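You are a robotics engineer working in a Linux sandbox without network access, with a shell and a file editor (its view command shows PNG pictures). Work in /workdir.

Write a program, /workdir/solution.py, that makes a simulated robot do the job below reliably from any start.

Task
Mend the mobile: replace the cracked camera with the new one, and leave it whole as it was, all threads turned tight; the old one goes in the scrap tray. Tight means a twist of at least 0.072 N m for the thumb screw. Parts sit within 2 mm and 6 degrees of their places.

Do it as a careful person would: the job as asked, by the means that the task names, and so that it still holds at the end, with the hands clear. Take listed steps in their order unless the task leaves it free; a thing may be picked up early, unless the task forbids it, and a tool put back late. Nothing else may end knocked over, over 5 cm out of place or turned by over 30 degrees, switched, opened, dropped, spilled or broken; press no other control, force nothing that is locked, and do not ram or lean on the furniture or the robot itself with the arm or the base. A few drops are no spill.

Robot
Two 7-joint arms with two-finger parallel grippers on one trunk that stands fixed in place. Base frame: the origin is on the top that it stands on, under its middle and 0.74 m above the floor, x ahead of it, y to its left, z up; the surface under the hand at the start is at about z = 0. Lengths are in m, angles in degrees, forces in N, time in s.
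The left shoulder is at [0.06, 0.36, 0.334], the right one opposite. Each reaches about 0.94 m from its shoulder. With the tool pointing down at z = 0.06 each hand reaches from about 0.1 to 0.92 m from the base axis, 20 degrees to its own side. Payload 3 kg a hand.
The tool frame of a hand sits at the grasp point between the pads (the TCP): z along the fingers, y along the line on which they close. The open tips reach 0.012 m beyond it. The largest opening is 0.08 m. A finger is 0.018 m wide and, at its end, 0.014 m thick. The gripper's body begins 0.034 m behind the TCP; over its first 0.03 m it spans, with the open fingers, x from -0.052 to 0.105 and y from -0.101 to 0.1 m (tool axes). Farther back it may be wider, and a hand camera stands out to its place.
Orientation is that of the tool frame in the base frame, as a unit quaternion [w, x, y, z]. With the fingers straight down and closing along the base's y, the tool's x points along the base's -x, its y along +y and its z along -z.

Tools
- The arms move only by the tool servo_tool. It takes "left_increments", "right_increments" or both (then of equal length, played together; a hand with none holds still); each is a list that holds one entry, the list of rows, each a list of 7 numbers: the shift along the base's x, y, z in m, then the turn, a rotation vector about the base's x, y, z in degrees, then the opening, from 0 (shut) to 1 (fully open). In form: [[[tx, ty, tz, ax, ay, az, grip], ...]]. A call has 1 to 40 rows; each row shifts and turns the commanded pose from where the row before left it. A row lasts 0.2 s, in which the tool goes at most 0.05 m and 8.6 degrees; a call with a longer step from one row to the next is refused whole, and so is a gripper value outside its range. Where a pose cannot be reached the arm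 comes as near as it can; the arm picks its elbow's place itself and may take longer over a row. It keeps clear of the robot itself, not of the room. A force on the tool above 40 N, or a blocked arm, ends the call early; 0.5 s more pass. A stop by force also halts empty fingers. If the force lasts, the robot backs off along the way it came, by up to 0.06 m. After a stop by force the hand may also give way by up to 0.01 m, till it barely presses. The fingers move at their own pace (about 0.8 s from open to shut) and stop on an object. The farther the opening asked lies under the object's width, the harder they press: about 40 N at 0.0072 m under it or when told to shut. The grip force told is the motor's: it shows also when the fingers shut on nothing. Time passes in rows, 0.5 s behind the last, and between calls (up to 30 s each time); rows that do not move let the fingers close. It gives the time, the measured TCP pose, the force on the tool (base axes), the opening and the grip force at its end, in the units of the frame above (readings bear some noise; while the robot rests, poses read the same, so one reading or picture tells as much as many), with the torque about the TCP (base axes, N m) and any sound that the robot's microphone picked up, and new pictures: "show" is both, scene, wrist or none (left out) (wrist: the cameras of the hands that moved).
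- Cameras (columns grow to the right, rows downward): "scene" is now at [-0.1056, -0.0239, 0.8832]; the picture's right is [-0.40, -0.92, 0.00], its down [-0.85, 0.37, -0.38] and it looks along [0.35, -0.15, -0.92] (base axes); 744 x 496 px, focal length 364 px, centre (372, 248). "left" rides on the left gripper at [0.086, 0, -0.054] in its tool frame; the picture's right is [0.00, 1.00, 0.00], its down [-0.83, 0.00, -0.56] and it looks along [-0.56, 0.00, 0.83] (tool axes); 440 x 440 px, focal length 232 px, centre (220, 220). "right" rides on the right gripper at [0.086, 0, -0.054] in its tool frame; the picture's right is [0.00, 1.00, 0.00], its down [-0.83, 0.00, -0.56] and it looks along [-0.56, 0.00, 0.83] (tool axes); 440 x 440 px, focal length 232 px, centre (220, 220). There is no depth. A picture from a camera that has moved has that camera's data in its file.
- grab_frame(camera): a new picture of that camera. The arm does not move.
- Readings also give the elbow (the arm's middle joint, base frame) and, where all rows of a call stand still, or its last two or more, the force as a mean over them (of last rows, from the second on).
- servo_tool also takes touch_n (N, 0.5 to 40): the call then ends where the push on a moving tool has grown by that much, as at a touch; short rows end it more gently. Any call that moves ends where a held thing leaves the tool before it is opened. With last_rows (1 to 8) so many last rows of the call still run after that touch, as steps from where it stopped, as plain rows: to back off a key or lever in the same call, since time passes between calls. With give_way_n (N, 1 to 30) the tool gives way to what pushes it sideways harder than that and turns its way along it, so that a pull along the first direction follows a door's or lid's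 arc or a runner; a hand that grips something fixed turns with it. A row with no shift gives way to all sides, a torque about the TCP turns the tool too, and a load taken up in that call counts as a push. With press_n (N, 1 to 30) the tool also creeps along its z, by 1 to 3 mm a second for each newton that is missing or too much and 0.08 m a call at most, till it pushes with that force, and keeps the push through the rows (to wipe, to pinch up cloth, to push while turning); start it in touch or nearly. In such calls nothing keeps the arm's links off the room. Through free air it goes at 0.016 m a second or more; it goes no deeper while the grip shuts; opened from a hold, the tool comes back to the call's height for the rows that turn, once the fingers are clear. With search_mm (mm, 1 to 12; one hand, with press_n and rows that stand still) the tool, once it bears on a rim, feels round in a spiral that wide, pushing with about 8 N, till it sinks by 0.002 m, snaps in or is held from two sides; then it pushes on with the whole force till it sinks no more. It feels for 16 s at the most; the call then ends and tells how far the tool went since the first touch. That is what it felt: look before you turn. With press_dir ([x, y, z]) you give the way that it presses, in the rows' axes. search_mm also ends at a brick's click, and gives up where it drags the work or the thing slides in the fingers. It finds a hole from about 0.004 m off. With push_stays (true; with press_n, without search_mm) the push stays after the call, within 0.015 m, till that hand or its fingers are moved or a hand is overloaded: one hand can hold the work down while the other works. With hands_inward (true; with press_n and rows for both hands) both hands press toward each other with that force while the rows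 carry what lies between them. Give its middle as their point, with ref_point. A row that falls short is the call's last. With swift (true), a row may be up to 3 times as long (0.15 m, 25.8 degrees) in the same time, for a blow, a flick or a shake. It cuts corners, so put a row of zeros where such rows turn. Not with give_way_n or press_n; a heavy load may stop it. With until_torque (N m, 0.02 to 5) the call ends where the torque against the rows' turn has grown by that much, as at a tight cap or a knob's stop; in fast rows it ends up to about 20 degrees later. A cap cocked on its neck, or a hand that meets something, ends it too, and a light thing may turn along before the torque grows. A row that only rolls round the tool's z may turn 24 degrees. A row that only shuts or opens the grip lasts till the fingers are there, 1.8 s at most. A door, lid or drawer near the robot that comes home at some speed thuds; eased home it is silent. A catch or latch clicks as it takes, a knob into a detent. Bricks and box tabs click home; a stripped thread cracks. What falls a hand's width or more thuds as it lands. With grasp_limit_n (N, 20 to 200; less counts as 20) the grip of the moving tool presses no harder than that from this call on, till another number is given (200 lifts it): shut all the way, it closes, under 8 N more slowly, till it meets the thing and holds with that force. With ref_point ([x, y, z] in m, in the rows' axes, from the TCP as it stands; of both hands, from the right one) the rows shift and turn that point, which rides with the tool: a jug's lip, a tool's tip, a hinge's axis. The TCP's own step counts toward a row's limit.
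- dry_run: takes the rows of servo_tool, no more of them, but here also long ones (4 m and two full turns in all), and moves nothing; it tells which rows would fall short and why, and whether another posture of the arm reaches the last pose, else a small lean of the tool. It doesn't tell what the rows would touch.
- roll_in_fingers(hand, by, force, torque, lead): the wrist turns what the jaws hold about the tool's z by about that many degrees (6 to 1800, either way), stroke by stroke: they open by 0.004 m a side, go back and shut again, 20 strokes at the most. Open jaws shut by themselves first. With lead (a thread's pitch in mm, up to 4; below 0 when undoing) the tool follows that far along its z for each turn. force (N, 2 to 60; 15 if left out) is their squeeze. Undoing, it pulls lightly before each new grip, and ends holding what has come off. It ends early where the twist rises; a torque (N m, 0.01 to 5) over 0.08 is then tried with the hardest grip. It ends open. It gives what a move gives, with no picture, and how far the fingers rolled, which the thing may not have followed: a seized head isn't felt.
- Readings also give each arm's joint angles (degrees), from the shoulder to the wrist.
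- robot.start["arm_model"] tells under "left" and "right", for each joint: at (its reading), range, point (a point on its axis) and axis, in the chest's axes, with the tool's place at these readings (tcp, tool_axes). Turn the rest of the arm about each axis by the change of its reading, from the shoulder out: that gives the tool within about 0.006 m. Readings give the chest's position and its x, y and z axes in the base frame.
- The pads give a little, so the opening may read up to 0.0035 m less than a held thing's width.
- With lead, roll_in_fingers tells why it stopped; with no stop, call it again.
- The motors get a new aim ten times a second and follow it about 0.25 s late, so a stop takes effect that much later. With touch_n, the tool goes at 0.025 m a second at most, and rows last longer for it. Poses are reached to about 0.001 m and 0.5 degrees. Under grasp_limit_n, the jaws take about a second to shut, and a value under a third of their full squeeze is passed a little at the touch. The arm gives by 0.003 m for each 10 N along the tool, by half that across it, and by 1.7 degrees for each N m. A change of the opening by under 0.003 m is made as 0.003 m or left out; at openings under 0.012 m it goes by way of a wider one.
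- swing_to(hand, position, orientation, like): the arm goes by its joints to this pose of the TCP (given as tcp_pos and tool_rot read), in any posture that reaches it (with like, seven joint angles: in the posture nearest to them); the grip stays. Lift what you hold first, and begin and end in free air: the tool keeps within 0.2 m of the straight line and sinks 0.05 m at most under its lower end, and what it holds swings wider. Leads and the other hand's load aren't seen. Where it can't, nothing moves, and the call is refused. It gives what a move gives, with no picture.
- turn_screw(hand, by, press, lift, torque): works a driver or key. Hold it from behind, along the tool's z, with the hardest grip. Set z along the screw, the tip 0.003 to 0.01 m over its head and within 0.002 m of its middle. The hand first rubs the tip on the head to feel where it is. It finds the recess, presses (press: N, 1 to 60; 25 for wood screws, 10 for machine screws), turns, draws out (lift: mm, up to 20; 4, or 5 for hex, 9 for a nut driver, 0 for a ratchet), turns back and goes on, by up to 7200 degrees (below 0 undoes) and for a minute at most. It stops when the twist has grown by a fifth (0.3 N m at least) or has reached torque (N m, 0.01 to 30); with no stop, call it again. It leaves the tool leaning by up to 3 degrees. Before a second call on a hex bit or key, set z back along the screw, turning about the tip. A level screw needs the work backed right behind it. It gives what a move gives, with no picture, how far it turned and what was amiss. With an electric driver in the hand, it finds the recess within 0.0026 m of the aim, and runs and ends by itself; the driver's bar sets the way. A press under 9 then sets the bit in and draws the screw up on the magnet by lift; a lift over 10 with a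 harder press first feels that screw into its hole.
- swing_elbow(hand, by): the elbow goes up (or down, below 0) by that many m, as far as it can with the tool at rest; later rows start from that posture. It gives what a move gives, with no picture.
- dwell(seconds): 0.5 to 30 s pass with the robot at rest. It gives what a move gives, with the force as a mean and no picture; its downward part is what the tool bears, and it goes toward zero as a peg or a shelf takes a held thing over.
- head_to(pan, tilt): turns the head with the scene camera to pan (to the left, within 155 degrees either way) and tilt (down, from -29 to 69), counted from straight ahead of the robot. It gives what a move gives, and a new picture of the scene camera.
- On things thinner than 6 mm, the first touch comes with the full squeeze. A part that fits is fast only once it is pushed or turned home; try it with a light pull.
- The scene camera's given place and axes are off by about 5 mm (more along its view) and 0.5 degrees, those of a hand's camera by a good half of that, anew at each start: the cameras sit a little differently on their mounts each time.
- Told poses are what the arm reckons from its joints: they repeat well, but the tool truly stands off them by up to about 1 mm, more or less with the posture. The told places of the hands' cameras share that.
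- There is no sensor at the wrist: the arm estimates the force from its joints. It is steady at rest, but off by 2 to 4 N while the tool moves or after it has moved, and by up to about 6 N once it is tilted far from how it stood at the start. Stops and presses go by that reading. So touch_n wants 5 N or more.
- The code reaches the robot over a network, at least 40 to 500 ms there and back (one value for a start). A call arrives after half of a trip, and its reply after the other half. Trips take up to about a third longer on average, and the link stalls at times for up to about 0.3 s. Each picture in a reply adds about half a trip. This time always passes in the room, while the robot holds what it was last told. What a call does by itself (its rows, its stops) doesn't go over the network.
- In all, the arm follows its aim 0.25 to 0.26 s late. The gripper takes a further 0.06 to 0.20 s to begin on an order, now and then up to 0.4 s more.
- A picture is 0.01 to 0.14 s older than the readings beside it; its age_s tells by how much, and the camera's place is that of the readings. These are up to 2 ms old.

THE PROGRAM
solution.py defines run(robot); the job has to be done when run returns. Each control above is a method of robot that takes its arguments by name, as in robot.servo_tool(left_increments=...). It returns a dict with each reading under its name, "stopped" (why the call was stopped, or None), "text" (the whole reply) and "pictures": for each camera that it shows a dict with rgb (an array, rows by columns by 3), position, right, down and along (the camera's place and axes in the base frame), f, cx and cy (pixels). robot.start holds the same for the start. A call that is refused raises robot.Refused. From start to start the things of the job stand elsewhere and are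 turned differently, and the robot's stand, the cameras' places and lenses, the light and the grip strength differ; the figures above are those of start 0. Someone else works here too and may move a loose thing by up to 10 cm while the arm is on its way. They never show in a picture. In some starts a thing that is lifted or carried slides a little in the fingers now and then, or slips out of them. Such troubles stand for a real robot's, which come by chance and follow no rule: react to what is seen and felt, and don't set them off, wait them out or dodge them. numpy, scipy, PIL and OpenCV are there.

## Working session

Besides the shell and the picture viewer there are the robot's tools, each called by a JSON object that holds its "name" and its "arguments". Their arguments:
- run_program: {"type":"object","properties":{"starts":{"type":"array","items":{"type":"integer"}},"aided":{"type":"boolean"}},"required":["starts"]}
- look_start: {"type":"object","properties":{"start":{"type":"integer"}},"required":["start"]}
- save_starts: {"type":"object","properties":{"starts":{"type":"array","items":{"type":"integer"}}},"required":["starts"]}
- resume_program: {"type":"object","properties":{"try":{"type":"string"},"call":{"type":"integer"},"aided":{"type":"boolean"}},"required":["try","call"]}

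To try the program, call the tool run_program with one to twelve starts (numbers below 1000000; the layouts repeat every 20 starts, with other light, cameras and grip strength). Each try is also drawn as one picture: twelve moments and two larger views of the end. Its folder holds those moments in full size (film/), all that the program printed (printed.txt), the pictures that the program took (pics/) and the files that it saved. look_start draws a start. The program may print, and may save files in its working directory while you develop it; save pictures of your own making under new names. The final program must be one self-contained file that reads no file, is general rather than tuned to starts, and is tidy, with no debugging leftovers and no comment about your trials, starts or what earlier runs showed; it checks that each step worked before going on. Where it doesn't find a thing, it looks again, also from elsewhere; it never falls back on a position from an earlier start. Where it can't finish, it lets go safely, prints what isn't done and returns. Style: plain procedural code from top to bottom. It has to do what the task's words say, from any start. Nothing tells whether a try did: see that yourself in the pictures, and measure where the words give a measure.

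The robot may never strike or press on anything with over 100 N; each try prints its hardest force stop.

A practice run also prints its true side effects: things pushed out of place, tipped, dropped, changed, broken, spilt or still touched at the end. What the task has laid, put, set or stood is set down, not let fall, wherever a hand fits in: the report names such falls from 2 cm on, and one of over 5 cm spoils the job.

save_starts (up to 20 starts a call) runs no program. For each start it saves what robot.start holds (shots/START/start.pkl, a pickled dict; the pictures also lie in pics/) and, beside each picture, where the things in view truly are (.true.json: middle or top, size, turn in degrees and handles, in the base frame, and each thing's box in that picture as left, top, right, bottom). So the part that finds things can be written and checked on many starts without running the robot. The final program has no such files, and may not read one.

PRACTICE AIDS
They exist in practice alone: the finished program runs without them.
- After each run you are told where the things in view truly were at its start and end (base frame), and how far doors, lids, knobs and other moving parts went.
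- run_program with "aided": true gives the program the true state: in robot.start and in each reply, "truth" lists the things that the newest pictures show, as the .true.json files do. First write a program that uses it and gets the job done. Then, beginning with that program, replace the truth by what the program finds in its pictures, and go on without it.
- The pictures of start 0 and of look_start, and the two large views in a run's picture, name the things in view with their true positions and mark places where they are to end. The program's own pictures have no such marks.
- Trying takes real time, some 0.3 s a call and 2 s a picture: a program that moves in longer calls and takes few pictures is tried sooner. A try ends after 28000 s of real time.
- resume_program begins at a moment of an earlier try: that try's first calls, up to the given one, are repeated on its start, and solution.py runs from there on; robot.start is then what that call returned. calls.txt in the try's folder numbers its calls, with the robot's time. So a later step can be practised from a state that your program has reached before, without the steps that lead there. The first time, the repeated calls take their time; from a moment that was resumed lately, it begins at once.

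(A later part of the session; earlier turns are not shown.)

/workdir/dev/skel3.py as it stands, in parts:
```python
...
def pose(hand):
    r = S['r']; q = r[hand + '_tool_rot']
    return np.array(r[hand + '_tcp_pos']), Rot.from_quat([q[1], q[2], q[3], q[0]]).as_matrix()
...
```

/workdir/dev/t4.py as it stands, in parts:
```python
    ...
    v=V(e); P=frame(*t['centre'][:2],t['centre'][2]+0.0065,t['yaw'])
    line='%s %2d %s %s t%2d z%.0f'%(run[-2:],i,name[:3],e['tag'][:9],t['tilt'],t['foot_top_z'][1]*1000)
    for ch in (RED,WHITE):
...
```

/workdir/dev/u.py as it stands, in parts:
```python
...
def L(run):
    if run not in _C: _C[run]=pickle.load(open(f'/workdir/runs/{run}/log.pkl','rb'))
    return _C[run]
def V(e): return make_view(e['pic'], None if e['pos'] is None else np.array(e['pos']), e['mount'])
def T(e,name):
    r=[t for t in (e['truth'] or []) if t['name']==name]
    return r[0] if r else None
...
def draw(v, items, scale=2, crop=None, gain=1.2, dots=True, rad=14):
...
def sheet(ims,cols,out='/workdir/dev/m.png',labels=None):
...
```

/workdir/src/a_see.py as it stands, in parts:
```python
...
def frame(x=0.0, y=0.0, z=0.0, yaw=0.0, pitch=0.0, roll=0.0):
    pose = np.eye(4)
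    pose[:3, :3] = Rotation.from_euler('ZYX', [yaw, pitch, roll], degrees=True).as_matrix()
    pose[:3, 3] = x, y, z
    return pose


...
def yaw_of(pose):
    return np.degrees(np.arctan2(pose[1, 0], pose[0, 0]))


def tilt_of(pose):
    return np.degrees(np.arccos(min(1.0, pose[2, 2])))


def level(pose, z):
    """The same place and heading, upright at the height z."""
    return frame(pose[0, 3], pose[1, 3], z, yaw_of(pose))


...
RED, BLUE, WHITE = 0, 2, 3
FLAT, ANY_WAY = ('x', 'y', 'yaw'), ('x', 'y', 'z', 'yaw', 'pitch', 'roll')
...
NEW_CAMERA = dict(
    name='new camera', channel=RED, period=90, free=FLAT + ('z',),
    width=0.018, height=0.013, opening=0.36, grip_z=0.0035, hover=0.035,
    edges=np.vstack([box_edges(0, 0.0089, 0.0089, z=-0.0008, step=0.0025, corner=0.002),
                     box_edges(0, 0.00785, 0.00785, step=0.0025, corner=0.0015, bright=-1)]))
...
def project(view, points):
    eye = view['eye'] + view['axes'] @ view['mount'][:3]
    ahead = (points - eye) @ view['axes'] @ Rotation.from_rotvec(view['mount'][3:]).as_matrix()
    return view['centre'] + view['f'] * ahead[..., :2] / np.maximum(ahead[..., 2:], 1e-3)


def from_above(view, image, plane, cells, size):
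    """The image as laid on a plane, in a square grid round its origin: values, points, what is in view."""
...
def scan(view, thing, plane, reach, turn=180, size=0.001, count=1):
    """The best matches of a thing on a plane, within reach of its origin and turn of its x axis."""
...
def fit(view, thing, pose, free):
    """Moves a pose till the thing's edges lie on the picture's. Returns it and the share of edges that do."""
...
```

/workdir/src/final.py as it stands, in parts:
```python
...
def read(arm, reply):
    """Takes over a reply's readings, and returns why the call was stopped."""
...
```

```bash
cd /workdir && sed -i "s/if 'H' in e and (('pick<'.*/if 'H' in e and e['tag'].endswith(('pick','look_inside')):/; s/e\['tag'\]\[:9\]/e['tag'][-4:]/" dev/t4.py && time python3 dev/t4.py
```

```text
64 {'look<look<look_inside', 'look<look<pick'}
21 19 cra pick t 0 z28 || [0.4 1.8 0.7] tilt  2.1 s 0.88 flat 0.87 || [0.4 1.8 0.7] tilt  2.1 s 0.88 flat 0.87
21 33 new pick t 0 z19 || [0.4 0.9 0.5] tilt  4.4 s 0.79 flat 0.79 || [0.7 0.8 0.8] tilt  4.0 s 0.85 flat 0.79
21 34 new pick t 0 z19 || [ 0.7  0.7 -1. ] tilt  2.0 s 0.85 flat 0.87 || [ 0.7  0.7 -1. ] tilt  2.0 s 0.85 flat 0.85
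21 37 new side t 0 z28 || [0.7 1.2 0.9] tilt  3.5 s 0.88 flat 0.87 || [0.7 1.2 0.9] tilt  3.6 s 0.88 flat 0.87
21 38 new side t 0 z28 || [ 0.1  2.9 -1.5] tilt 24.2 s 1.00 flat 0.87 || [ 0.   2.9 -1.5] tilt 24.1 s 1.00 flat 0.87
21 40 new side t 0 z28 || [ 0.3  0.7 -1.4] tilt  1.6 s 1.00 flat 1.00 || [ 0.3  0.7 -1.4] tilt  1.6 s 1.00 flat 1.00
21 41 new pick t 0 z28 || [0.9 0.4 0.2] tilt  3.9 s 0.88 flat 0.87 || [0.9 0.3 0.2] tilt  3.9 s 0.88 flat 0.87
21 42 new pick t 0 z28 || [0.8 0.2 0.3] tilt  3.7 s 0.88 flat 0.87 || [0.8 0.2 0.3] tilt  3.7 s 0.88 flat 0.87
21 45 new side t15 z32 || [0.3 0.4 0.8] tilt 12.0 s 1.00 flat 0.73 || [0.3 0.4 0.8] tilt 11.9 s 1.00 flat 0.73
21 47 new side t15 z32 || [0.2 0.3 0.9] tilt 12.7 s 1.00 flat 0.67 || [0.2 0.3 0.9] tilt 12.6 s 1.00 flat 0.69
21 48 new pick t15 z32 || [0.7 0.9 0.4] tilt 10.6 s 0.88 flat 0.65 || [0.7 0.9 0.4] tilt 10.6 s 0.88 flat 0.65
21 49 new pick t15 z32 || [ 0.5  1.1 -0.2] tilt 13.2 s 0.87 flat 0.73 || [ 0.5  1.1 -0.2] tilt 13.2 s 0.87 flat 0.73
21 54 new side t17 z33 || [ 0.3  0.7 -0.2] tilt 15.1 s 0.94 flat 0.63 || [ 0.3  0.7 -0.2] tilt 15.0 s 0.94 flat 0.37
21 56 new side t17 z33 || [0.4 0.5 0.1] tilt 15.5 s 0.94 flat 0.62 || [0.4 0.5 0.2] tilt 15.5 s 0.94 flat 0.62
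21 57 new pick t17 z33 || [ 0.7  0.1 -0.1] tilt 18.0 s 0.87 flat 0.65 || [ 0.8  1.8 -0.5] tilt 12.7 s 0.88 flat 0.63
21 58 new pick t17 z33 || [ 0.8  0.9 -0.8] tilt 14.0 s 0.88 flat 0.69 || [ 0.8  0.9 -0.8] tilt 14.0 s 0.88 flat 0.69
21 59 new pick t17 z33 || [ 0.7  1.6 -0.5] tilt 12.1 s 0.87 flat 0.62 || [ 0.7  1.6 -0.5] tilt 12.1 s 0.87 flat 0.62
21 62 new side t17 z32 || [ 0.   0.2 -1.2] tilt 14.1 s 0.98 flat 0.73 || [ 0.   0.2 -1.2] tilt 14.0 s 0.98 flat 0.75
21 64 new side t17 z32 || [ 0.1  0.  -0.2] tilt 14.7 s 0.94 flat 0.71 || [ 0.1  0.  -0.2] tilt 14.7 s 0.94 flat 0.71
21 65 new pick t17 z32 || [ 0.5 -0.1 -0.9] tilt 17.4 s 0.87 flat 0.63 || [ 0.5 -0.1 -0.9] tilt 17.4 s 0.87 flat 0.63
21 66 new pick t17 z32 || [ 0.4  0.8 -0.7] tilt 12.8 s 0.87 flat 0.67 || [ 0.4  0.8 -0.7] tilt 12.8 s 0.87 flat 0.65
21 67 new pick t17 z32 || [ 0.4  0.1 -0.6] tilt 13.8 s 0.88 flat 0.73 || [ 0.4  0.1 -0.6] tilt 13.7 s 0.88 flat 0.73
25 19 cra pick t 0 z28 || [-0.2  1.1  0.9] tilt  0.8 s 0.87 flat 0.87 || [-0.2  1.1  0.9] tilt  0.8 s 0.87 flat 0.87
25 24 cra pick t 0 z19 || [-0.  -0.9 -0.6] tilt  2.3 s 0.83 flat 0.83 || [-0.1 -1.  -0.7] tilt  2.4 s 0.83 flat 0.83
25 33 new pick t 0 z19 || [ 0.2 -0.3 -0.3] tilt  3.9 s 0.88 flat 0.87 || [ 0.2 -0.3 -0.3] tilt  3.9 s 0.88 flat 0.87
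25 36 new side t 0 z28 || [0.1 0.5 0.6] tilt  2.4 s 0.88 flat 0.87 || [0.1 0.5 0.6] tilt  2.4 s 0.88 flat 0.87
25 37 new side t 0 z28 || [-0.2  3.7 -1.1] tilt 24.9 s 0.96 flat 0.88 || [-0.2  3.7 -1.2] tilt 24.7 s 0.96 flat 0.88
25 39 new side t 0 z28 || [-0.2  1.  -1. ] tilt  1.7 s 0.87 flat 0.87 || [-0.2  1.1 -1. ] tilt  1.8 s 0.87 flat 0.87
25 40 new pick t 0 z28 || [-0.3  1.5 -0.3] tilt  2.9 s 0.88 flat 0.87 || [-0.4  1.5 -0.3] tilt  2.9 s 0.88 flat 0.87
25 41 new pick t 0 z28 || [-0.4  1.  -0.3] tilt  1.9 s 0.88 flat 0.90 || [-0.5  0.9 -0.2] tilt  1.9 s 0.88 flat 0.88
25 44 new side t20 z33 || [0.5 1.4 0.6] tilt 19.4 s 0.96 flat 0.52 || [0.5 1.4 0.6] tilt 19.5 s 0.96 flat 0.52
25 46 new side t20 z33 || [0.3 1.5 0.2] tilt 17.9 s 1.00 flat 0.62 || [0.3 1.5 0.4] tilt 17.9 s 1.00 flat 0.62
25 47 new side t20 z33 || [-0.1  1.6  0.2] tilt 18.1 s 1.00 flat 0.67 || [-0.1  1.6  0.2] tilt 18.1 s 1.00 flat 0.67
25 48 new pick t20 z33 || [-0.2  1.6 -0.4] tilt 20.5 s 0.85 flat 0.54 || [-0.2  1.4 -0.2] tilt 20.6 s 0.85 flat 0.54
25 49 new pick t20 z33 || [-0.6  0.6  0.3] tilt 21.2 s 0.87 flat 0.50 || [-0.6  0.4  0.5] tilt 21.3 s 0.87 flat 0.50
25 50 new pick t20 z33 || [-0.6  0.9 -0.4] tilt 22.8 s 0.87 flat 0.58 || [-0.6  0.7 -0.3] tilt 23.0 s 0.87 flat 0.56
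29 19 cra pick t 0 z28 || [0.  0.1 0.7] tilt  3.2 s 0.85 flat 0.85 || [0.  0.1 0.7] tilt  3.2 s 0.85 flat 0.85
29 32 new pick t 0 z19 || [-0.6 -0.4  0.1] tilt  5.1 s 0.88 flat 0.87 || [-0.5 -0.   0.5] tilt  4.9 s 0.88 flat 0.87
29 33 new pick t 0 z19 || [-0.3  0.  -0.6] tilt  1.1 s 0.87 flat 0.87 || [-0.2  0.3 -0.3] tilt  0.9 s 0.87 flat 0.87
29 36 new side t 0 z28 || [-0.3  0.3  1.1] tilt  3.4 s 0.88 flat 0.85 || [-0.3  0.4  1.2] tilt  3.2 s 0.88 flat 0.85
29 37 new side t 0 z28 || [ 0.6  2.2 -1.8] tilt 21.4 s 1.00 flat 0.87 || [ 0.6  2.2 -1.9] tilt 21.3 s 1.00 flat 0.87
38 19 cra pick t 0 z28 || [-0.1  1.   0.2] tilt  1.5 s 0.87 flat 0.90 || [-0.1  1.1  0.3] tilt  1.5 s 0.87 flat 0.90
38 29 new pick t 0 z19 || [-2.   1.5 -2.2] tilt  1.3 s 0.88 flat 0.88 || [-2.   1.5 -2.2] tilt  1.2 s 0.88 flat 0.88
38 32 new side t 0 z28 || [ 0.2  1.1 -1.8] tilt  3.3 s 1.00 flat 1.00 || [ 0.2  1.3 -2.1] tilt  4.4 s 1.00 flat 1.00
38 34 new side t 0 z28 || [ 0.2  2.7 -1.3] tilt 21.9 s 1.00 flat 0.87 || [ 0.2  2.7 -1.4] tilt 21.7 s 1.00 flat 0.87
38 35 new pick t 0 z28 || [-0.   0.9 -0.5] tilt  2.0 s 0.88 flat 0.98 || [-0.   0.8 -0.5] tilt  2.0 s 0.88 flat 0.96
38 36 new pick t 0 z28 || [-0.   0.6 -0.3] tilt  1.2 s 0.88 flat 0.88 || [-0.   0.6 -0.2] tilt  1.1 s 0.88 flat 0.88
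38 39 new side t18 z33 || [ 0.2 -0.   1. ] tilt 16.7 s 1.00 flat 0.25 || [ 0.2 -0.1  1. ] tilt 16.7 s 1.00 flat 0.31
38 40 new side t18 z33 || [ 0.2 -0.   0. ] tilt 14.8 s 1.00 flat 0.71 || [ 0.2 -0.   0. ] tilt 14.8 s 1.00 flat 0.71
38 42 new side t18 z33 || [ 0.4 -0.2  0.6] tilt 15.8 s 0.94 flat 0.35 || [ 0.4 -0.2  0.6] tilt 15.8 s 0.94 flat 0.40
38 43 new pick t18 z33 || [ 0.3  0.8 -0.3] tilt 14.2 s 0.87 flat 0.62 || [ 0.3  0.7 -0.2] tilt 14.2 s 0.87 flat 0.58
38 44 new pick t18 z33 || [ 0.3  1.7 -1.4] tilt 13.7 s 0.85 flat 0.67 || [ 0.3  1.6 -1.3] tilt 13.7 s 0.85 flat 0.67
38 49 new side t16 z32 || [0.2 0.4 1.6] tilt 15.3 s 0.96 flat 0.71 || [0.2 0.4 1.6] tilt 15.2 s 0.96 flat 0.71
38 51 new side t16 z32 || [0.4 0.4 1.5] tilt 14.8 s 0.98 flat 0.65 || [0.4 0.4 1.4] tilt 14.7 s 1.00 flat 0.69
38 52 new pick t16 z32 || [0.3 1.1 0.8] tilt 12.1 s 0.88 flat 0.60 || [0.3 1.  0.9] tilt 12.2 s 0.88 flat 0.60
38 53 new pick t16 z32 || [0.1 0.7 0.4] tilt 14.0 s 0.87 flat 0.75 || [0.1 0.7 0.4] tilt 14.0 s 0.87 flat 0.75
38 54 new pick t16 z32 || [ 0.2 -0.2  1.1] tilt 16.4 s 0.87 flat 0.65 || [ 0.2 -0.3  1.3] tilt 16.4 s 0.87 flat 0.63
38 57 new side t 0 z28 || [ 0.1  2.6 -1.7] tilt 18.6 s 1.00 flat 0.87 || [ 0.1  2.6 -1.7] tilt 18.6 s 1.00 flat 0.87
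38 59 new side t 0 z28 || [ 0.5  2.7 -1.6] tilt 22.5 s 1.00 flat 0.88 || [ 0.5  2.7 -1.7] tilt 22.4 s 1.00 flat 0.88
38 60 new side t 0 z28 || [ 0.1  1.3 -2.6] tilt  3.2 s 1.00 flat 0.98 || [ 0.2  1.3 -2.6] tilt  3.4 s 1.00 flat 0.98
38 61 new pick t 0 z28 || [-0.3  0.3  0.2] tilt  1.0 s 0.88 flat 0.96 || [-0.2  0.3  0.2] tilt  1.0 s 0.88 flat 0.98
38 62 new pick t 0 z28 || [-0.2  0.9 -0.3] tilt  1.2 s 0.88 flat 0.85 || [-0.2  0.9 -0.2] tilt  1.1 s 0.88 flat 0.77
38 65 new side t 0 z28 || [ 0.5  2.2 -1.9] tilt 20.0 s 1.00 flat 0.87 || [ 0.5  2.3 -1.9] tilt 20.0 s 1.00 flat 0.87
38 66 new side t 0 z28 || [ 0.2  2.3 -1.1] tilt 21.2 s 0.98 flat 0.87 || [ 0.3  2.3 -1.2] tilt 21.2 s 0.98 flat 0.87
real	0m18.910s
user	0m18.936s
sys	0m0.168s
```

```bash
cd /workdir && cat runs/016_start25/printed.txt; tail -32 runs/016_start25/trace.txt | cut -c1-200; tail -5 runs/016_start25/calls.txt | cut -c1-400; grep -n "set_down (True" runs/016_start29/trace.txt; sed -n '/set_down (True/,+12p' runs/016_start29/trace.txt | head -14 | cut -c1-170
```

```text
Stopped because it found no way there; nothing moved. Not done: put on the cover, tighten the screws.
 397.6   #254 set_grip<release<set_down r [0.2928, -0.0235, 0.0463] w 0.0284 F [-0.1, -1.2, 0.3] J [70, 18, -11, 144, -17, 31, -10] 
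 398.8   #255 move<release<set_down r [0.2907, -0.0134, 0.0804] w 0.0284 F [-1.2, -0.9, -1.2] J [70, 13, -10, 144, -16, 36, -11] 
 398.8 = set_down (True, '[295.1 -1.4 28.0 | 91.1 0.0 0.0]')
 400.2   #256 move<reach<travel r [0.2932, 0.0614, 0.0846] w 0.08 F [-0.5, -0.7, 0.0] J [62, 16, 0, 141, 0, 23, -31] 
 401.3 v54 match look_inside<camera_is_seated<seat_new_camera open mobile [294.2 28.2 32.0 | -89.2 0.0 0.0] 0.68 true [([0.295, 0.031], 0.029, -90.0, 0)]
 401.3 v54 match camera_is_seated<seat_new_camera<put_on_cover new camera None 0.13 true [([0.295, -0.045], 0.024, -25.0, 90)]
 401.3 = camera_is_seated False
 402.6   #259 move<reach<travel r [0.2955, -0.0012, 0.1301] w 0.08 F [0.2, -0.4, -0.2] J [56, 3, 1, 151, 0, 26, -48] 
 403.7 v55 spot seek<seat_new_camera<put_on_cover new camera None 0.40 true [([0.295, -0.045], 0.024, -25.0, 90)]
 406.9   #262 move<reach<travel r [0.3736, 0.0284, 0.1295] w 0.08 F [-1.4, -1.5, -0.8] J [61, 12, -10, 138, 4, 30, 18] 
 408.1 v56 spot seek<seat_new_camera<put_on_cover new camera None 0.42 true [([0.295, -0.045], 0.024, -25.0, 90)]
 412.1   #265 move<reach<travel r [0.2039, 0.0282, 0.1302] w 0.08 F [-1.3, -1.1, 0.3] J [61, 1, 8, 154, 0, 25, -66] 
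 413.3 v57 spot seek<seat_new_camera<put_on_cover new camera None 0.50 true [([0.295, -0.045], 0.024, -25.0, 90)]
 417.4   #268 move<reach<travel r [0.3746, -0.1224, 0.1297] w 0.08 F [-0.8, 0.1, 0.7] J [41, -2, -4, 157, 1, 25, 6] 
 418.5 v58 spot seek<seat_new_camera<put_on_cover new camera None 0.52 true [([0.295, -0.045], 0.024, -25.0, 90)]
 420.3   #271 move<reach<rise_to r [0.3741, -0.1223, 0.1699] w 0.08 F [-0.2, -0.7, -0.3] J [45, -9, -8, 157, -2, 32, 8] 
 422.4   #272 swing<park<travel r [0.4498, -0.3605, 0.4497] w 0.08 F [0.2, -0.2, -0.8] J [0, -31, 0, 132, 0, 79, 0] 
 425.8   #273 swing<travel<seek l [0.2041, -0.122, 0.2197] w 0.0798 F [1.3, 1.1, -0.1] J [63, 1, 10, 135, 0, 43, -46] 
 427.0   #274 move<reach<travel l [0.2045, -0.1214, 0.1295] w 0.0798 F [0.6, -0.5, 1.0] J [63, 13, 10, 137, -5, 31, -44] 
 428.1 v59 spot seek<seat_new_camera<put_on_cover new camera None 0.38 true [([0.295, -0.045], 0.024, -25.0, 90)]
 431.9   #277 move<reach<travel l [0.3745, 0.1784, 0.1303] w 0.0798 F [0.4, 0.0, -0.5] J [38, -6, -8, 163, -1, 23, 1] 
 433.0 v60 spot seek<seat_new_camera<put_on_cover new camera None 0.40 true [([0.295, -0.045], 0.024, -25.0, 90)]
 434.4   #280 move<reach<rise_to l [0.3736, 0.178, 0.1697] w 0.0798 F [0.6, 0.2, -0.9] J [40, -14, -11, 162, -4, 32, 3] 
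 436.9   #281 swing<park<travel l [0.42, 0.4799, 0.4504] w 0.0798 F [0.7, -0.6, -1.2] J [-20, -32, 1, 133, 1, 80, -19] 
 439.8   #282 swing<travel<seek r [0.2039, 0.1783, 0.2195] w 0.08 F [0.5, -1.2, 0.2] J [73, 10, 2, 124, -1, 47, -44] 
 441.0   #283 move<reach<travel r [0.2044, 0.1783, 0.1308] w 0.08 F [-1.1, -1.0, -0.5] J [72, 19, 3, 126, -2, 35, -44] 
 442.1 v61 spot seek<seat_new_camera<put_on_cover new camera None 0.44 true [([0.295, -0.045], 0.024, -25.0, 90)]
 446.0   #286 move<reach<travel r [0.3738, -0.2721, 0.1297] w 0.08 F [-0.5, -0.8, -0.6] J [36, -13, -24, 169, -13, 23, -6] 
 447.1 v62 spot seek<seat_new_camera<put_on_cover new camera None 0.73 true [([0.295, -0.045], 0.024, -25.0, 90)]
 448.7   #289 move<reach<rise_to r [0.3734, -0.2716, 0.1703] w 0.08 F [-0.3, -0.4, 0.1] J [34, -22, -22, 168, -15, 33, -4] 
 450.6   #290 swing<park<travel r [0.4502, -0.3605, 0.4501] w 0.08 F [-0.6, -0.8, -0.6] J [0, -31, 0, 132, 0, 79, 0] 
 451.6   #291 swing<park<withdraw l [0.4201, 0.4798, 0.4503] w 0.0798 F [0.7, -0.4, -0.4] J [-20, -32, 1, 133, 1, 80, -19] 
287 447.1 s dwell
288 447.2 s grab_frame
289 448.7 s servo_tool
290 450.6 s swing_to
291 451.6 s swing_to
88: 235.1 = set_down (True, '[295.2 149.9 23.0 | -89.3 0.0 0.0]')
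116: 279.2 = set_down (True, '[257.3 -246.4 23.0 | -56.3 0.0 0.0]')
152: 340.3 = set_down (True, '[294.9 -52.5 28.0 | -90.0 0.0 0.0]')
181: 381.8 = set_down (True, '[295.2 -19.3 32.0 | -89.4 0.0 0.0]')
 235.1 = set_down (True, '[295.2 149.9 23.0 | -89.3 0.0 0.0]')
 236.2   #102 move<reach<travel r [0.2953, 0.1483, 0.1298] w 0.08 F [0.0, 1.5, -1.1] J [54, 20, 11, 125, -7, 36, -35] 
 237.6 v17 spot seek<take_off_cover cover [295.5 149.6 23.1 | -89.4 0.0 0.0] 0.99 true [([0.295, 0.15], 0.023, -89.0, 0)]
 241.0   #105 move<reach<rise_to r [0.2948, 0.1492, 0.1703] w 0.08 F [0.8, 1.6, 0.4] J [53, 16, 12, 125, -5, 40, -36] 
 243.4   #106 swing<park<scrap_old_camera r [0.4499, -0.3601, 0.4496] w 0.08 F [0.4, 1.6, 1.0] J [0, -31, 0, 132, 0, 79, 0] 
 247.0   #107 swing<travel<seek l [0.2551, -0.2381, 0.2192] w 0.08 F [0.7, -0.4, 1.3] J [73, 21, -1, 108, 0, 52, -48] 
 248.3   #108 move<reach<travel l [0.2558, -0.2384, 0.1304] w 0.08 F [1.7, 0.8, 1.4] J [72, 29, 0, 110, 0, 41, -48] 
 249.6 v18 spot seek<scrap_old_camera scrap tray [257.3 -246.4 10.0 | 33.7 0.0 0.0] 0.00 true [([0.258, -0.246], 0.028, 33.0, 0)]
 251.8   #111 move<reach<travel l [0.2957, -0.0529, 0.0753] w 0.0289 F [1.4, 0.2, 1.7] J [68, 18, -7, 142, 6, 21, -34] 
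 252.8   #112 move<reach<travel l [0.2948, -0.0532, 0.0661] w 0.0289 F [1.7, 0.8, 1.3] J [69, 19, -7, 141, 6, 20, -34] 
 254.0 v19 find_near pick<scrap_old_camera cracked camera [295.0 -51.4 29.0 | -89.6 0.0 0.0] 0.85 true [([0.295, -0.052], 0.028, -90.0, 0)]
 255.3   #115 move<reach<pick l [0.2951, -0.0525, 0.0517] w 0.0289 F [1.3, 0.3, 1.0] J [67, 21, -6, 141, 8, 18, -35] 
 257.2   #116 move<pick<scrap_old_camera l [0.2956, -0.0521, 0.0313] w 0.0288 F [0.4, 0.4, 1.0] J [67, 25, -5, 140, 8, 16, -35] 
 279.2 = set_down (True, '[257.3 -246.4 23.0 | -56.3 0.0 0.0]')
```

```bash
cd /workdir && cat > dev/t1.py <<'E'
exec(open('dev/u.py').read())
ims=[];lab=[]
for i in (54,55,56,57,58,59,60,61):
    e=L('016_start25')[i]; t=T(e,'new camera'); ims.append(draw(V(e),[(NEW_CAMERA,frame(*t['centre']))],5,(45,45),gain=1.0,dots=False)); lab.append(f'{i} yaw {yaw_of(e["H"]):.0f}')
print(t)
sheet(ims,4,labels=lab)
E
python3 dev/t1.py
```

```text
{'name': 'new camera', 'centre': [0.295, -0.045, 0.015], 'size': [0.018, 0.018, 0.013], 'yaw': -25.0, 'tilt': 90, 'foot_top_z': [0.006, 0.024]}
```

View /workdir/dev/m.png

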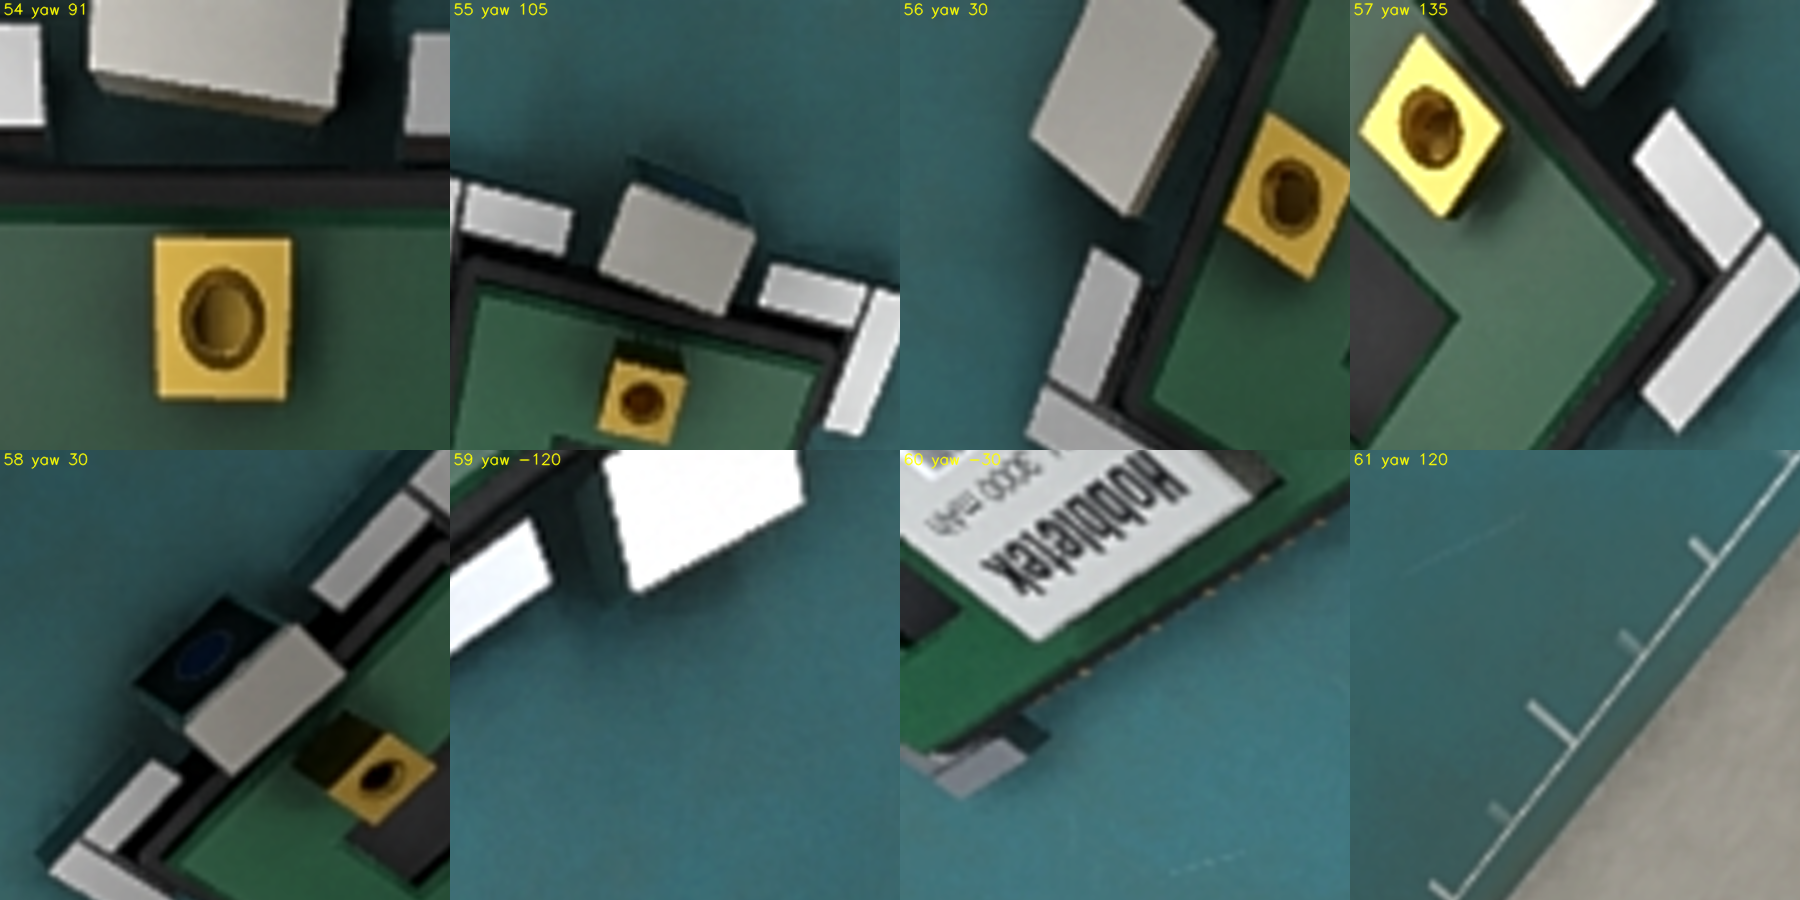

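```bash
cd /workdir && cp -r src src_v016 && cat > dev/t5.py <<'E'
# features of candidates in search views: true ones against false ones
exec(open('dev/u.py').read())
import os
UP=dict(NEW_CAMERA,channel=WHITE)
def feats(v,pose):
    rgb,points,_=from_above(v,v['rgb'],pose,10,0.0005)
    r=np.linalg.norm(points-pose[:3,3],axis=-1)
    c=rgb[r<0.003].mean(0); g=rgb[r>0.0048].mean(0)
    return c,g,np.percentile(rgb[...,3],15)
rows=[]
for run in sorted(os.listdir('runs')):
    if not run.startswith(('016',)): continue
    for i,e in enumerate(L(run)):
        if 'H' in e and e['tag'].endswith(('seek',)):
            v=V(e)
            starts=[s for z in (0.019,0.031) for s in scan(v,UP,level(e['H'],z),0.16,count=4)]
            seen=[]
            for sc,p in sorted(starts,key=lambda s:-s[0]):
                p2,s2=fit(v,UP,p,FLAT+('z',))
                p3,s3=fit(v,UP,p2,ANY_WAY)
                if any(np.linalg.norm(project(v,p3[:3,3])-q)<6 for q in seen): continue
                seen.append(project(v,p3[:3,3]))
                who='false'
                for name in ('new camera','cracked camera'):
                    t=T(e,name)
                    if t and np.linalg.norm(project(v,np.array(t['centre'])+[0,0,.0065])-seen[-1])<8:
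                        who='%s t%d err %s'%(name[:3],t['tilt'],np.round(1000*(p3[:3,3]-t['centre']-[0,0,.0065])))
                if who!='false' or s3>=0.52:
                    c,g,lo=feats(v,p3)
                    rows.append((who[:3],'%s %2d sc %.2f s %.2f %.2f d %.2f z %3.0f tilt %2.0f cW/gW %.2f cB/cG %.2f lo %.2f %s'%(run[-2:],i,sc,s2,s3,np.linalg.norm(p3[:3,3]-v['eye']),p3[2,3]*1000,tilt_of(p3),c[3]/(g[3]+.008),c[2]/c[1],lo,who)))
for r in sorted(rows): print(r[1])
E
time python3 dev/t5.py
```

```text
21 24 sc 0.40 s 0.85 0.87 d 0.18 z  25 tilt  4 cW/gW 2.51 cB/cG 1.28 lo 0.03 cra t0 err [1. 1. 1.]
21 25 sc 0.24 s 0.37 0.44 d 0.18 z  33 tilt 21 cW/gW 0.58 cB/cG 1.11 lo 0.02 cra t0 err [-1. -1.  9.]
21 25 sc 0.44 s 0.85 0.87 d 0.18 z  23 tilt  6 cW/gW 2.51 cB/cG 1.28 lo 0.03 cra t0 err [ 0.  1. -0.]
21 28 sc 0.27 s 0.60 0.69 d 0.35 z   7 tilt  7 cW/gW 1.65 cB/cG 1.24 lo 0.13 cra t0 err [  3. -22. -16.]
21 29 sc 0.55 s 0.85 0.88 d 0.19 z  20 tilt  4 cW/gW 2.65 cB/cG 1.32 lo 0.02 cra t0 err [ 0. -1. -3.]
21 31 sc 0.42 s 0.79 0.73 d 0.19 z  27 tilt  3 cW/gW 2.64 cB/cG 1.26 lo 0.05 cra t0 err [1. 4. 4.]
25 22 sc 0.25 s 0.48 0.48 d 0.18 z  17 tilt  9 cW/gW 0.68 cB/cG 1.18 lo 0.01 cra t0 err [ 5.  5. -2.]
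25 22 sc 0.53 s 0.94 0.92 d 0.18 z  21 tilt  4 cW/gW 2.51 cB/cG 1.24 lo 0.01 cra t0 err [-0. -1.  2.]
25 23 sc 0.46 s 1.00 0.94 d 0.19 z  17 tilt  2 cW/gW 2.04 cB/cG 1.23 lo 0.05 cra t0 err [ 2.  0. -3.]
25 29 sc 0.24 s 0.50 0.48 d 0.18 z  25 tilt  6 cW/gW 0.98 cB/cG 1.16 lo 0.01 cra t0 err [-7.  0.  2.]
25 29 sc 0.55 s 0.90 0.90 d 0.18 z  24 tilt  4 cW/gW 2.13 cB/cG 1.27 lo 0.01 cra t0 err [-0.  0.  0.]
25 30 sc 0.53 s 0.87 0.88 d 0.18 z  24 tilt  4 cW/gW 2.11 cB/cG 1.26 lo 0.01 cra t0 err [-0.  0.  0.]
25 58 sc 0.24 s 0.48 0.52 d 0.18 z  22 tilt 15 cW/gW 1.17 cB/cG 1.09 lo 0.00 cra t0 err [ 1. -4. -2.]
25 58 sc 0.56 s 0.94 0.94 d 0.18 z  23 tilt  4 cW/gW 2.33 cB/cG 1.18 lo 0.01 cra t0 err [ 0.  1. -0.]
25 62 sc 0.67 s 0.77 0.79 d 0.21 z  25 tilt  1 cW/gW 2.33 cB/cG 1.19 lo 0.04 cra t0 err [-1. -1.  2.]
29 24 sc 0.64 s 0.75 0.77 d 0.18 z  27 tilt  2 cW/gW 2.78 cB/cG 1.02 lo 0.02 cra t0 err [1. 2. 3.]
29 25 sc 0.56 s 0.98 0.96 d 0.18 z  21 tilt  3 cW/gW 2.90 cB/cG 1.05 lo 0.03 cra t0 err [-1.  1. -3.]
29 26 sc 0.26 s 0.38 0.40 d 0.20 z  37 tilt 11 cW/gW 0.96 cB/cG 0.87 lo 0.01 cra t0 err [ 4. 17. 14.]
29 26 sc 0.43 s 0.67 0.69 d 0.21 z  30 tilt  3 cW/gW 2.97 cB/cG 1.00 lo 0.05 cra t0 err [-2.  6.  6.]
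29 28 sc 0.58 s 0.96 0.96 d 0.20 z  24 tilt  2 cW/gW 2.71 cB/cG 1.12 lo 0.01 cra t0 err [-1.  3.  1.]
29 29 sc 0.63 s 0.85 0.81 d 0.18 z  26 tilt  3 cW/gW 2.66 cB/cG 1.04 lo 0.03 cra t0 err [0. 2. 3.]
38 24 sc 0.51 s 0.92 0.94 d 0.18 z  24 tilt  4 cW/gW 2.45 cB/cG 1.13 lo 0.01 cra t0 err [-0.  0.  0.]
38 25 sc 0.28 s 0.56 0.52 d 0.18 z  22 tilt 47 cW/gW 0.78 cB/cG 1.00 lo 0.00 cra t0 err [-0.  6. -1.]
38 25 sc 0.59 s 0.98 1.00 d 0.18 z  22 tilt  6 cW/gW 2.20 cB/cG 1.12 lo 0.01 cra t0 err [ 1. -0. -2.]
21 17 sc 0.31 s 0.58 0.58 d 0.20 z  23 tilt  3 cW/gW 1.25 cB/cG 0.12 lo 0.00 false
21 24 sc 0.24 s 0.42 0.56 d 0.18 z  22 tilt  5 cW/gW 0.94 cB/cG 1.14 lo 0.02 false
21 26 sc 0.24 s 0.42 0.62 d 0.14 z  47 tilt 21 cW/gW 0.93 cB/cG 0.72 lo 0.05 false
21 26 sc 0.26 s 0.42 0.54 d 0.14 z  46 tilt 15 cW/gW 1.06 cB/cG 0.73 lo 0.04 false
21 27 sc 0.22 s 0.52 0.56 d 0.20 z  73 tilt  7 cW/gW 0.52 cB/cG 0.12 lo 0.01 false
21 28 sc 0.27 s 0.35 0.62 d 0.13 z  63 tilt 33 cW/gW 1.12 cB/cG 0.82 lo 0.07 false
21 29 sc 0.24 s 0.37 0.56 d 0.31 z  25 tilt 36 cW/gW 0.99 cB/cG 1.12 lo 0.01 false
21 30 sc 0.24 s 0.38 0.54 d 0.08 z 109 tilt 14 cW/gW 0.20 cB/cG 0.07 lo 0.01 false
21 30 sc 0.25 s 0.65 0.65 d 0.15 z  40 tilt  3 cW/gW 0.13 cB/cG 1.02 lo 0.01 false
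21 30 sc 0.27 s 0.69 0.73 d 0.12 z  67 tilt 10 cW/gW 0.84 cB/cG 0.12 lo 0.03 false
21 30 sc 0.28 s 0.58 0.58 d 0.17 z  15 tilt 10 cW/gW 0.84 cB/cG 0.14 lo 0.02 false
21 39 sc 0.29 s 0.50 0.56 d 0.18 z  32 tilt  3 cW/gW 1.52 cB/cG 1.04 lo 0.02 false
21 46 sc 0.23 s 0.58 0.54 d 0.22 z  58 tilt  2 cW/gW 0.72 cB/cG 0.05 lo 0.02 false
21 46 sc 0.24 s 0.52 0.65 d 0.26 z  45 tilt 12 cW/gW 0.50 cB/cG 1.10 lo 0.01 false
21 55 sc 0.24 s 0.29 0.56 d 0.17 z  34 tilt 49 cW/gW 1.51 cB/cG 0.24 lo 0.00 false
21 55 sc 0.27 s 0.42 0.54 d 0.27 z  45 tilt 11 cW/gW 0.65 cB/cG 1.04 lo 0.01 false
21 63 sc 0.22 s 0.50 0.56 d 0.15 z  45 tilt 14 cW/gW 1.00 cB/cG 0.78 lo 0.06 false
25 17 sc 0.25 s 0.67 0.63 d 0.20 z  17 tilt  2 cW/gW 0.96 cB/cG 0.10 lo 0.00 false
25 17 sc 0.26 s 0.63 0.63 d 0.16 z  52 tilt  4 cW/gW 0.94 cB/cG 0.12 lo 0.00 false
25 17 sc 0.26 s 0.67 0.62 d 0.16 z  44 tilt  2 cW/gW 0.93 cB/cG 0.11 lo 0.00 false
25 17 sc 0.26 s 0.67 0.69 d 0.19 z  34 tilt  4 cW/gW 1.28 cB/cG 0.13 lo 0.00 false
25 17 sc 0.26 s 0.69 0.69 d 0.20 z  16 tilt  3 cW/gW 0.61 cB/cG 0.12 lo 0.00 false
25 17 sc 0.30 s 0.67 0.67 d 0.16 z  39 tilt  2 cW/gW 0.02 cB/cG 0.99 lo 0.00 false
25 17 sc 0.30 s 0.67 0.73 d 0.20 z   6 tilt 10 cW/gW 0.66 cB/cG 0.11 lo 0.01 false
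25 17 sc 0.32 s 0.65 0.65 d 0.19 z  30 tilt  5 cW/gW 1.23 cB/cG 0.12 lo 0.00 false
25 22 sc 0.25 s 0.65 0.65 d 0.26 z  46 tilt  9 cW/gW 0.71 cB/cG 0.14 lo 0.00 false
25 22 sc 0.29 s 0.60 0.62 d 0.28 z  32 tilt  3 cW/gW 0.85 cB/cG 0.14 lo 0.00 false
25 38 sc 0.26 s 0.52 0.58 d 0.20 z  34 tilt  8 cW/gW 1.13 cB/cG 0.94 lo 0.30 false
25 38 sc 0.30 s 0.60 0.77 d 0.27 z  42 tilt 11 cW/gW 0.37 cB/cG 0.95 lo 0.00 false
25 45 sc 0.29 s 0.52 0.67 d 0.27 z  43 tilt 10 cW/gW 0.25 cB/cG 0.97 lo 0.00 false
25 45 sc 0.31 s 0.44 0.62 d 0.17 z  28 tilt 18 cW/gW 1.61 cB/cG 0.22 lo 0.00 false
25 55 sc 0.27 s 0.69 0.71 d 0.23 z  53 tilt  5 cW/gW 0.66 cB/cG 0.04 lo 0.01 false
25 55 sc 0.30 s 0.46 0.60 d 0.30 z  22 tilt 11 cW/gW 0.17 cB/cG 0.93 lo 0.00 false
25 56 sc 0.26 s 0.52 0.56 d 0.22 z  41 tilt 11 cW/gW 0.04 cB/cG 1.00 lo 0.00 false
25 57 sc 0.23 s 0.54 0.56 d 0.21 z  53 tilt 15 cW/gW 0.06 cB/cG 0.90 lo 0.00 false
25 57 sc 0.24 s 0.40 0.56 d 0.25 z  32 tilt 65 cW/gW 0.67 cB/cG 0.04 lo 0.02 false
25 57 sc 0.27 s 0.54 0.60 d 0.20 z  52 tilt 20 cW/gW 0.70 cB/cG 0.04 lo 0.02 false
25 58 sc 0.25 s 0.40 0.69 d 0.18 z  28 tilt 37 cW/gW 1.23 cB/cG 1.02 lo 0.01 false
25 58 sc 0.26 s 0.69 0.73 d 0.27 z  42 tilt  9 cW/gW 0.92 cB/cG 0.14 lo 0.00 false
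25 60 sc 0.27 s 0.38 0.58 d 0.13 z  70 tilt 24 cW/gW 0.61 cB/cG 0.05 lo 0.01 false
25 60 sc 0.27 s 0.62 0.62 d 0.15 z  41 tilt  4 cW/gW 0.09 cB/cG 1.10 lo 0.00 false
25 60 sc 0.28 s 0.69 0.71 d 0.16 z  26 tilt 16 cW/gW 0.80 cB/cG 0.15 lo 0.01 false
25 60 sc 0.32 s 0.71 0.71 d 0.17 z  18 tilt  5 cW/gW 0.72 cB/cG 0.12 lo 0.01 false
25 61 sc 0.28 s 0.63 0.56 d 0.23 z  15 tilt  6 cW/gW 1.06 cB/cG 0.10 lo 0.01 false
25 61 sc 0.29 s 0.63 0.69 d 0.22 z  11 tilt  5 cW/gW 1.18 cB/cG 0.11 lo 0.01 false
25 61 sc 0.32 s 0.69 0.69 d 0.22 z  12 tilt  4 cW/gW 1.28 cB/cG 0.12 lo 0.00 false
25 61 sc 0.33 s 0.60 0.67 d 0.23 z   6 tilt  8 cW/gW 1.38 cB/cG 0.12 lo 0.00 false
25 61 sc 0.33 s 0.62 0.63 d 0.23 z  17 tilt  5 cW/gW 1.50 cB/cG 0.12 lo 0.01 false
25 62 sc 0.24 s 0.40 0.67 d 0.26 z  -9 tilt 36 cW/gW 1.11 cB/cG 0.99 lo 0.04 false
29 17 sc 0.25 s 0.62 0.65 d 0.16 z  37 tilt 12 cW/gW 0.01 cB/cG 0.87 lo 0.00 false
29 17 sc 0.30 s 0.75 0.69 d 0.19 z  21 tilt  5 cW/gW 1.05 cB/cG 0.11 lo 0.00 false
29 17 sc 0.31 s 0.65 0.69 d 0.16 z  36 tilt  7 cW/gW 0.01 cB/cG 0.79 lo 0.00 false
29 17 sc 0.31 s 0.71 0.81 d 0.19 z  15 tilt  5 cW/gW 0.68 cB/cG 0.11 lo 0.01 false
29 17 sc 0.32 s 0.71 0.77 d 0.19 z  22 tilt  4 cW/gW 1.24 cB/cG 0.11 lo 0.01 false
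29 25 sc 0.24 s 0.29 0.63 d 0.17 z  27 tilt 44 cW/gW 1.30 cB/cG 0.91 lo 0.02 false
29 28 sc 0.25 s 0.38 0.54 d 0.13 z  81 tilt 24 cW/gW 0.10 cB/cG 0.66 lo 0.00 false
29 30 sc 0.24 s 0.46 0.54 d 0.21 z  16 tilt 11 cW/gW 2.97 cB/cG 0.19 lo 0.00 false
29 38 sc 0.25 s 0.71 0.69 d 0.17 z  45 tilt  2 cW/gW 1.29 cB/cG 0.12 lo 0.01 false
29 38 sc 0.27 s 0.60 0.63 d 0.20 z  25 tilt  6 cW/gW 0.63 cB/cG 0.11 lo 0.00 false
29 38 sc 0.28 s 0.71 0.77 d 0.21 z   9 tilt  6 cW/gW 1.37 cB/cG 0.12 lo 0.00 false
29 38 sc 0.29 s 0.62 0.69 d 0.16 z  38 tilt 10 cW/gW 0.01 cB/cG 0.79 lo 0.00 false
29 38 sc 0.29 s 0.65 0.73 d 0.19 z  31 tilt  4 cW/gW 1.66 cB/cG 0.12 lo 0.00 false
29 38 sc 0.32 s 0.69 0.79 d 0.20 z   6 tilt 10 cW/gW 0.72 cB/cG 0.11 lo 0.01 false
38 17 sc 0.26 s 0.63 0.65 d 0.18 z  34 tilt  7 cW/gW 1.18 cB/cG 0.09 lo 0.00 false
38 17 sc 0.28 s 0.65 0.69 d 0.19 z  32 tilt  5 cW/gW 1.51 cB/cG 0.09 lo 0.00 false
38 17 sc 0.28 s 0.65 0.71 d 0.18 z  28 tilt  6 cW/gW 1.04 cB/cG 0.09 lo 0.01 false
38 17 sc 0.29 s 0.65 0.63 d 0.16 z  38 tilt  7 cW/gW 0.02 cB/cG 0.96 lo 0.00 false
38 17 sc 0.30 s 0.71 0.71 d 0.21 z  18 tilt  2 cW/gW 1.16 cB/cG 0.09 lo 0.00 false
38 18 sc 0.25 s 0.67 0.73 d 0.25 z  45 tilt 12 cW/gW 0.67 cB/cG 0.12 lo 0.00 false
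38 25 sc 0.24 s 0.65 0.67 d 0.25 z  44 tilt  8 cW/gW 0.58 cB/cG 0.10 lo 0.00 false
38 26 sc 0.30 s 0.44 0.56 d 0.22 z  16 tilt 26 cW/gW 0.76 cB/cG 0.05 lo 0.02 false
38 26 sc 0.40 s 0.52 0.60 d 0.26 z   9 tilt 10 cW/gW 1.25 cB/cG 0.11 lo 0.00 false
38 26 sc 0.40 s 0.62 0.62 d 0.28 z  -1 tilt  4 cW/gW 1.40 cB/cG 0.11 lo 0.00 false
38 33 sc 0.24 s 0.71 0.69 d 0.23 z  54 tilt  5 cW/gW 0.60 cB/cG 0.04 lo 0.01 false
38 33 sc 0.25 s 0.52 0.56 d 0.16 z  40 tilt  8 cW/gW 0.88 cB/cG 0.63 lo 0.03 false
38 33 sc 0.31 s 0.50 0.54 d 0.16 z  37 tilt  6 cW/gW 1.51 cB/cG 0.28 lo 0.00 false
38 41 sc 0.24 s 0.67 0.60 d 0.27 z  34 tilt  4 cW/gW 0.36 cB/cG 0.19 lo 0.00 false
38 41 sc 0.30 s 0.56 0.56 d 0.15 z  46 tilt  7 cW/gW 1.27 cB/cG 0.27 lo 0.00 false
38 41 sc 0.35 s 0.54 0.54 d 0.15 z  45 tilt  6 cW/gW 1.45 cB/cG 0.23 lo 0.00 false
38 50 sc 0.25 s 0.62 0.58 d 0.30 z  16 tilt  7 cW/gW 0.68 cB/cG 0.04 lo 0.01 false
38 50 sc 0.25 s 0.63 0.56 d 0.15 z  51 tilt 16 cW/gW 0.88 cB/cG 0.64 lo 0.04 false
38 50 sc 0.29 s 0.44 0.60 d 0.33 z  12 tilt 12 cW/gW 0.23 cB/cG 0.85 lo 0.00 false
38 50 sc 0.33 s 0.56 0.58 d 0.15 z  49 tilt  9 cW/gW 1.33 cB/cG 0.29 lo 0.00 false
38 58 sc 0.25 s 0.56 0.54 d 0.29 z  31 tilt  8 cW/gW 0.70 cB/cG 0.04 lo 0.02 false
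38 58 sc 0.27 s 0.56 0.58 d 0.14 z  53 tilt 15 cW/gW 1.24 cB/cG 0.26 lo 0.00 false
38 58 sc 0.29 s 0.46 0.54 d 0.16 z  34 tilt 11 cW/gW 1.41 cB/cG 0.23 lo 0.00 false
38 58 sc 0.31 s 0.52 0.62 d 0.34 z   3 tilt  7 cW/gW 0.11 cB/cG 0.83 lo 0.00 false
38 67 sc 0.26 s 0.54 0.63 d 0.16 z  39 tilt  6 cW/gW 0.86 cB/cG 0.06 lo 0.01 false
38 67 sc 0.28 s 0.65 0.69 d 0.15 z  40 tilt  4 cW/gW 0.02 cB/cG 0.95 lo 0.00 false
38 67 sc 0.28 s 0.67 0.67 d 0.18 z  28 tilt  4 cW/gW 1.32 cB/cG 0.10 lo 0.01 false
38 67 sc 0.29 s 0.54 0.60 d 0.17 z  34 tilt 11 cW/gW 0.60 cB/cG 0.10 lo 0.01 false
38 67 sc 0.30 s 0.65 0.67 d 0.17 z  33 tilt  8 cW/gW 1.16 cB/cG 0.10 lo 0.01 false
38 67 sc 0.30 s 0.67 0.67 d 0.20 z  24 tilt  3 cW/gW 1.55 cB/cG 0.09 lo 0.00 false
38 67 sc 0.32 s 0.71 0.75 d 0.20 z  20 tilt  6 cW/gW 1.27 cB/cG 0.09 lo 0.00 false
21 18 sc 0.32 s 0.75 0.75 d 0.22 z  21 tilt  2 cW/gW 0.66 cB/cG 4.13 lo 0.02 new t0 err [2. 1. 1.]
21 24 sc 0.31 s 0.73 0.75 d 0.22 z  23 tilt  3 cW/gW 0.66 cB/cG 4.11 lo 0.02 new t0 err [4. 1. 3.]
21 25 sc 0.32 s 0.73 0.75 d 0.22 z  23 tilt  3 cW/gW 0.65 cB/cG 4.13 lo 0.02 new t0 err [3. 2. 3.]
21 31 sc 0.33 s 0.73 0.75 d 0.21 z  24 tilt  2 cW/gW 0.69 cB/cG 4.33 lo 0.02 new t0 err [3. 4. 4.]
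21 39 sc 0.58 s 0.81 0.87 d 0.18 z  31 tilt  2 cW/gW 0.61 cB/cG 4.95 lo 0.02 new t0 err [ 1. -1.  2.]
21 46 sc 0.38 s 0.73 0.85 d 0.18 z  32 tilt 10 cW/gW 0.76 cB/cG 4.39 lo 0.02 new t15 err [1. 1. 3.]
21 55 sc 0.41 s 0.67 0.81 d 0.17 z  34 tilt 13 cW/gW 0.86 cB/cG 4.00 lo 0.02 new t17 err [1. 1. 3.]
21 63 sc 0.37 s 0.65 0.88 d 0.18 z  33 tilt 13 cW/gW 0.82 cB/cG 3.94 lo 0.02 new t17 err [1. 1. 2.]
25 31 sc 0.49 s 0.85 0.96 d 0.18 z  22 tilt  4 cW/gW 0.39 cB/cG 5.58 lo 0.01 new t0 err [0. 1. 2.]
25 38 sc 0.62 s 0.98 0.92 d 0.18 z  28 tilt  2 cW/gW 0.48 cB/cG 4.99 lo 0.01 new t0 err [-0.  1. -1.]
25 45 sc 0.22 s 0.56 0.62 d 0.22 z  -8 tilt  9 cW/gW 0.48 cB/cG 1.52 lo 0.01 new t20 err [  1.  24. -39.]
25 45 sc 0.35 s 0.67 0.87 d 0.18 z  31 tilt 18 cW/gW 0.70 cB/cG 3.82 lo 0.02 new t20 err [-0.  4.  0.]
29 17 sc 0.55 s 0.94 0.88 d 0.20 z  15 tilt  3 cW/gW 0.62 cB/cG 3.64 lo 0.02 new t0 err [-2. -1. -4.]
29 30 sc 0.56 s 0.88 0.88 d 0.19 z  22 tilt  5 cW/gW 0.63 cB/cG 4.22 lo 0.01 new t0 err [-0.  1.  3.]
38 17 sc 0.46 s 1.00 0.88 d 0.20 z  16 tilt  2 cW/gW 0.82 cB/cG 1.97 lo 0.07 new t0 err [-2.  0. -3.]
38 26 sc 0.61 s 0.92 0.87 d 0.19 z  20 tilt  2 cW/gW 0.55 cB/cG 4.34 lo 0.01 new t0 err [0. 0. 1.]
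38 33 sc 0.66 s 1.00 0.94 d 0.18 z  28 tilt  2 cW/gW 0.40 cB/cG 5.19 lo 0.01 new t0 err [ 0.  1. -0.]
38 41 sc 0.40 s 0.71 0.88 d 0.18 z  30 tilt 14 cW/gW 0.61 cB/cG 4.12 lo 0.01 new t18 err [ 0.  2. -1.]
38 50 sc 0.43 s 0.73 0.88 d 0.18 z  31 tilt 12 cW/gW 0.60 cB/cG 4.41 lo 0.01 new t16 err [1. 2. 1.]
38 58 sc 0.71 s 1.00 0.90 d 0.18 z  28 tilt  2 cW/gW 0.46 cB/cG 4.90 lo 0.01 new t0 err [ 0.  0. -0.]
real	0m29.570s
user	0m29.060s
sys	0m0.669s
```

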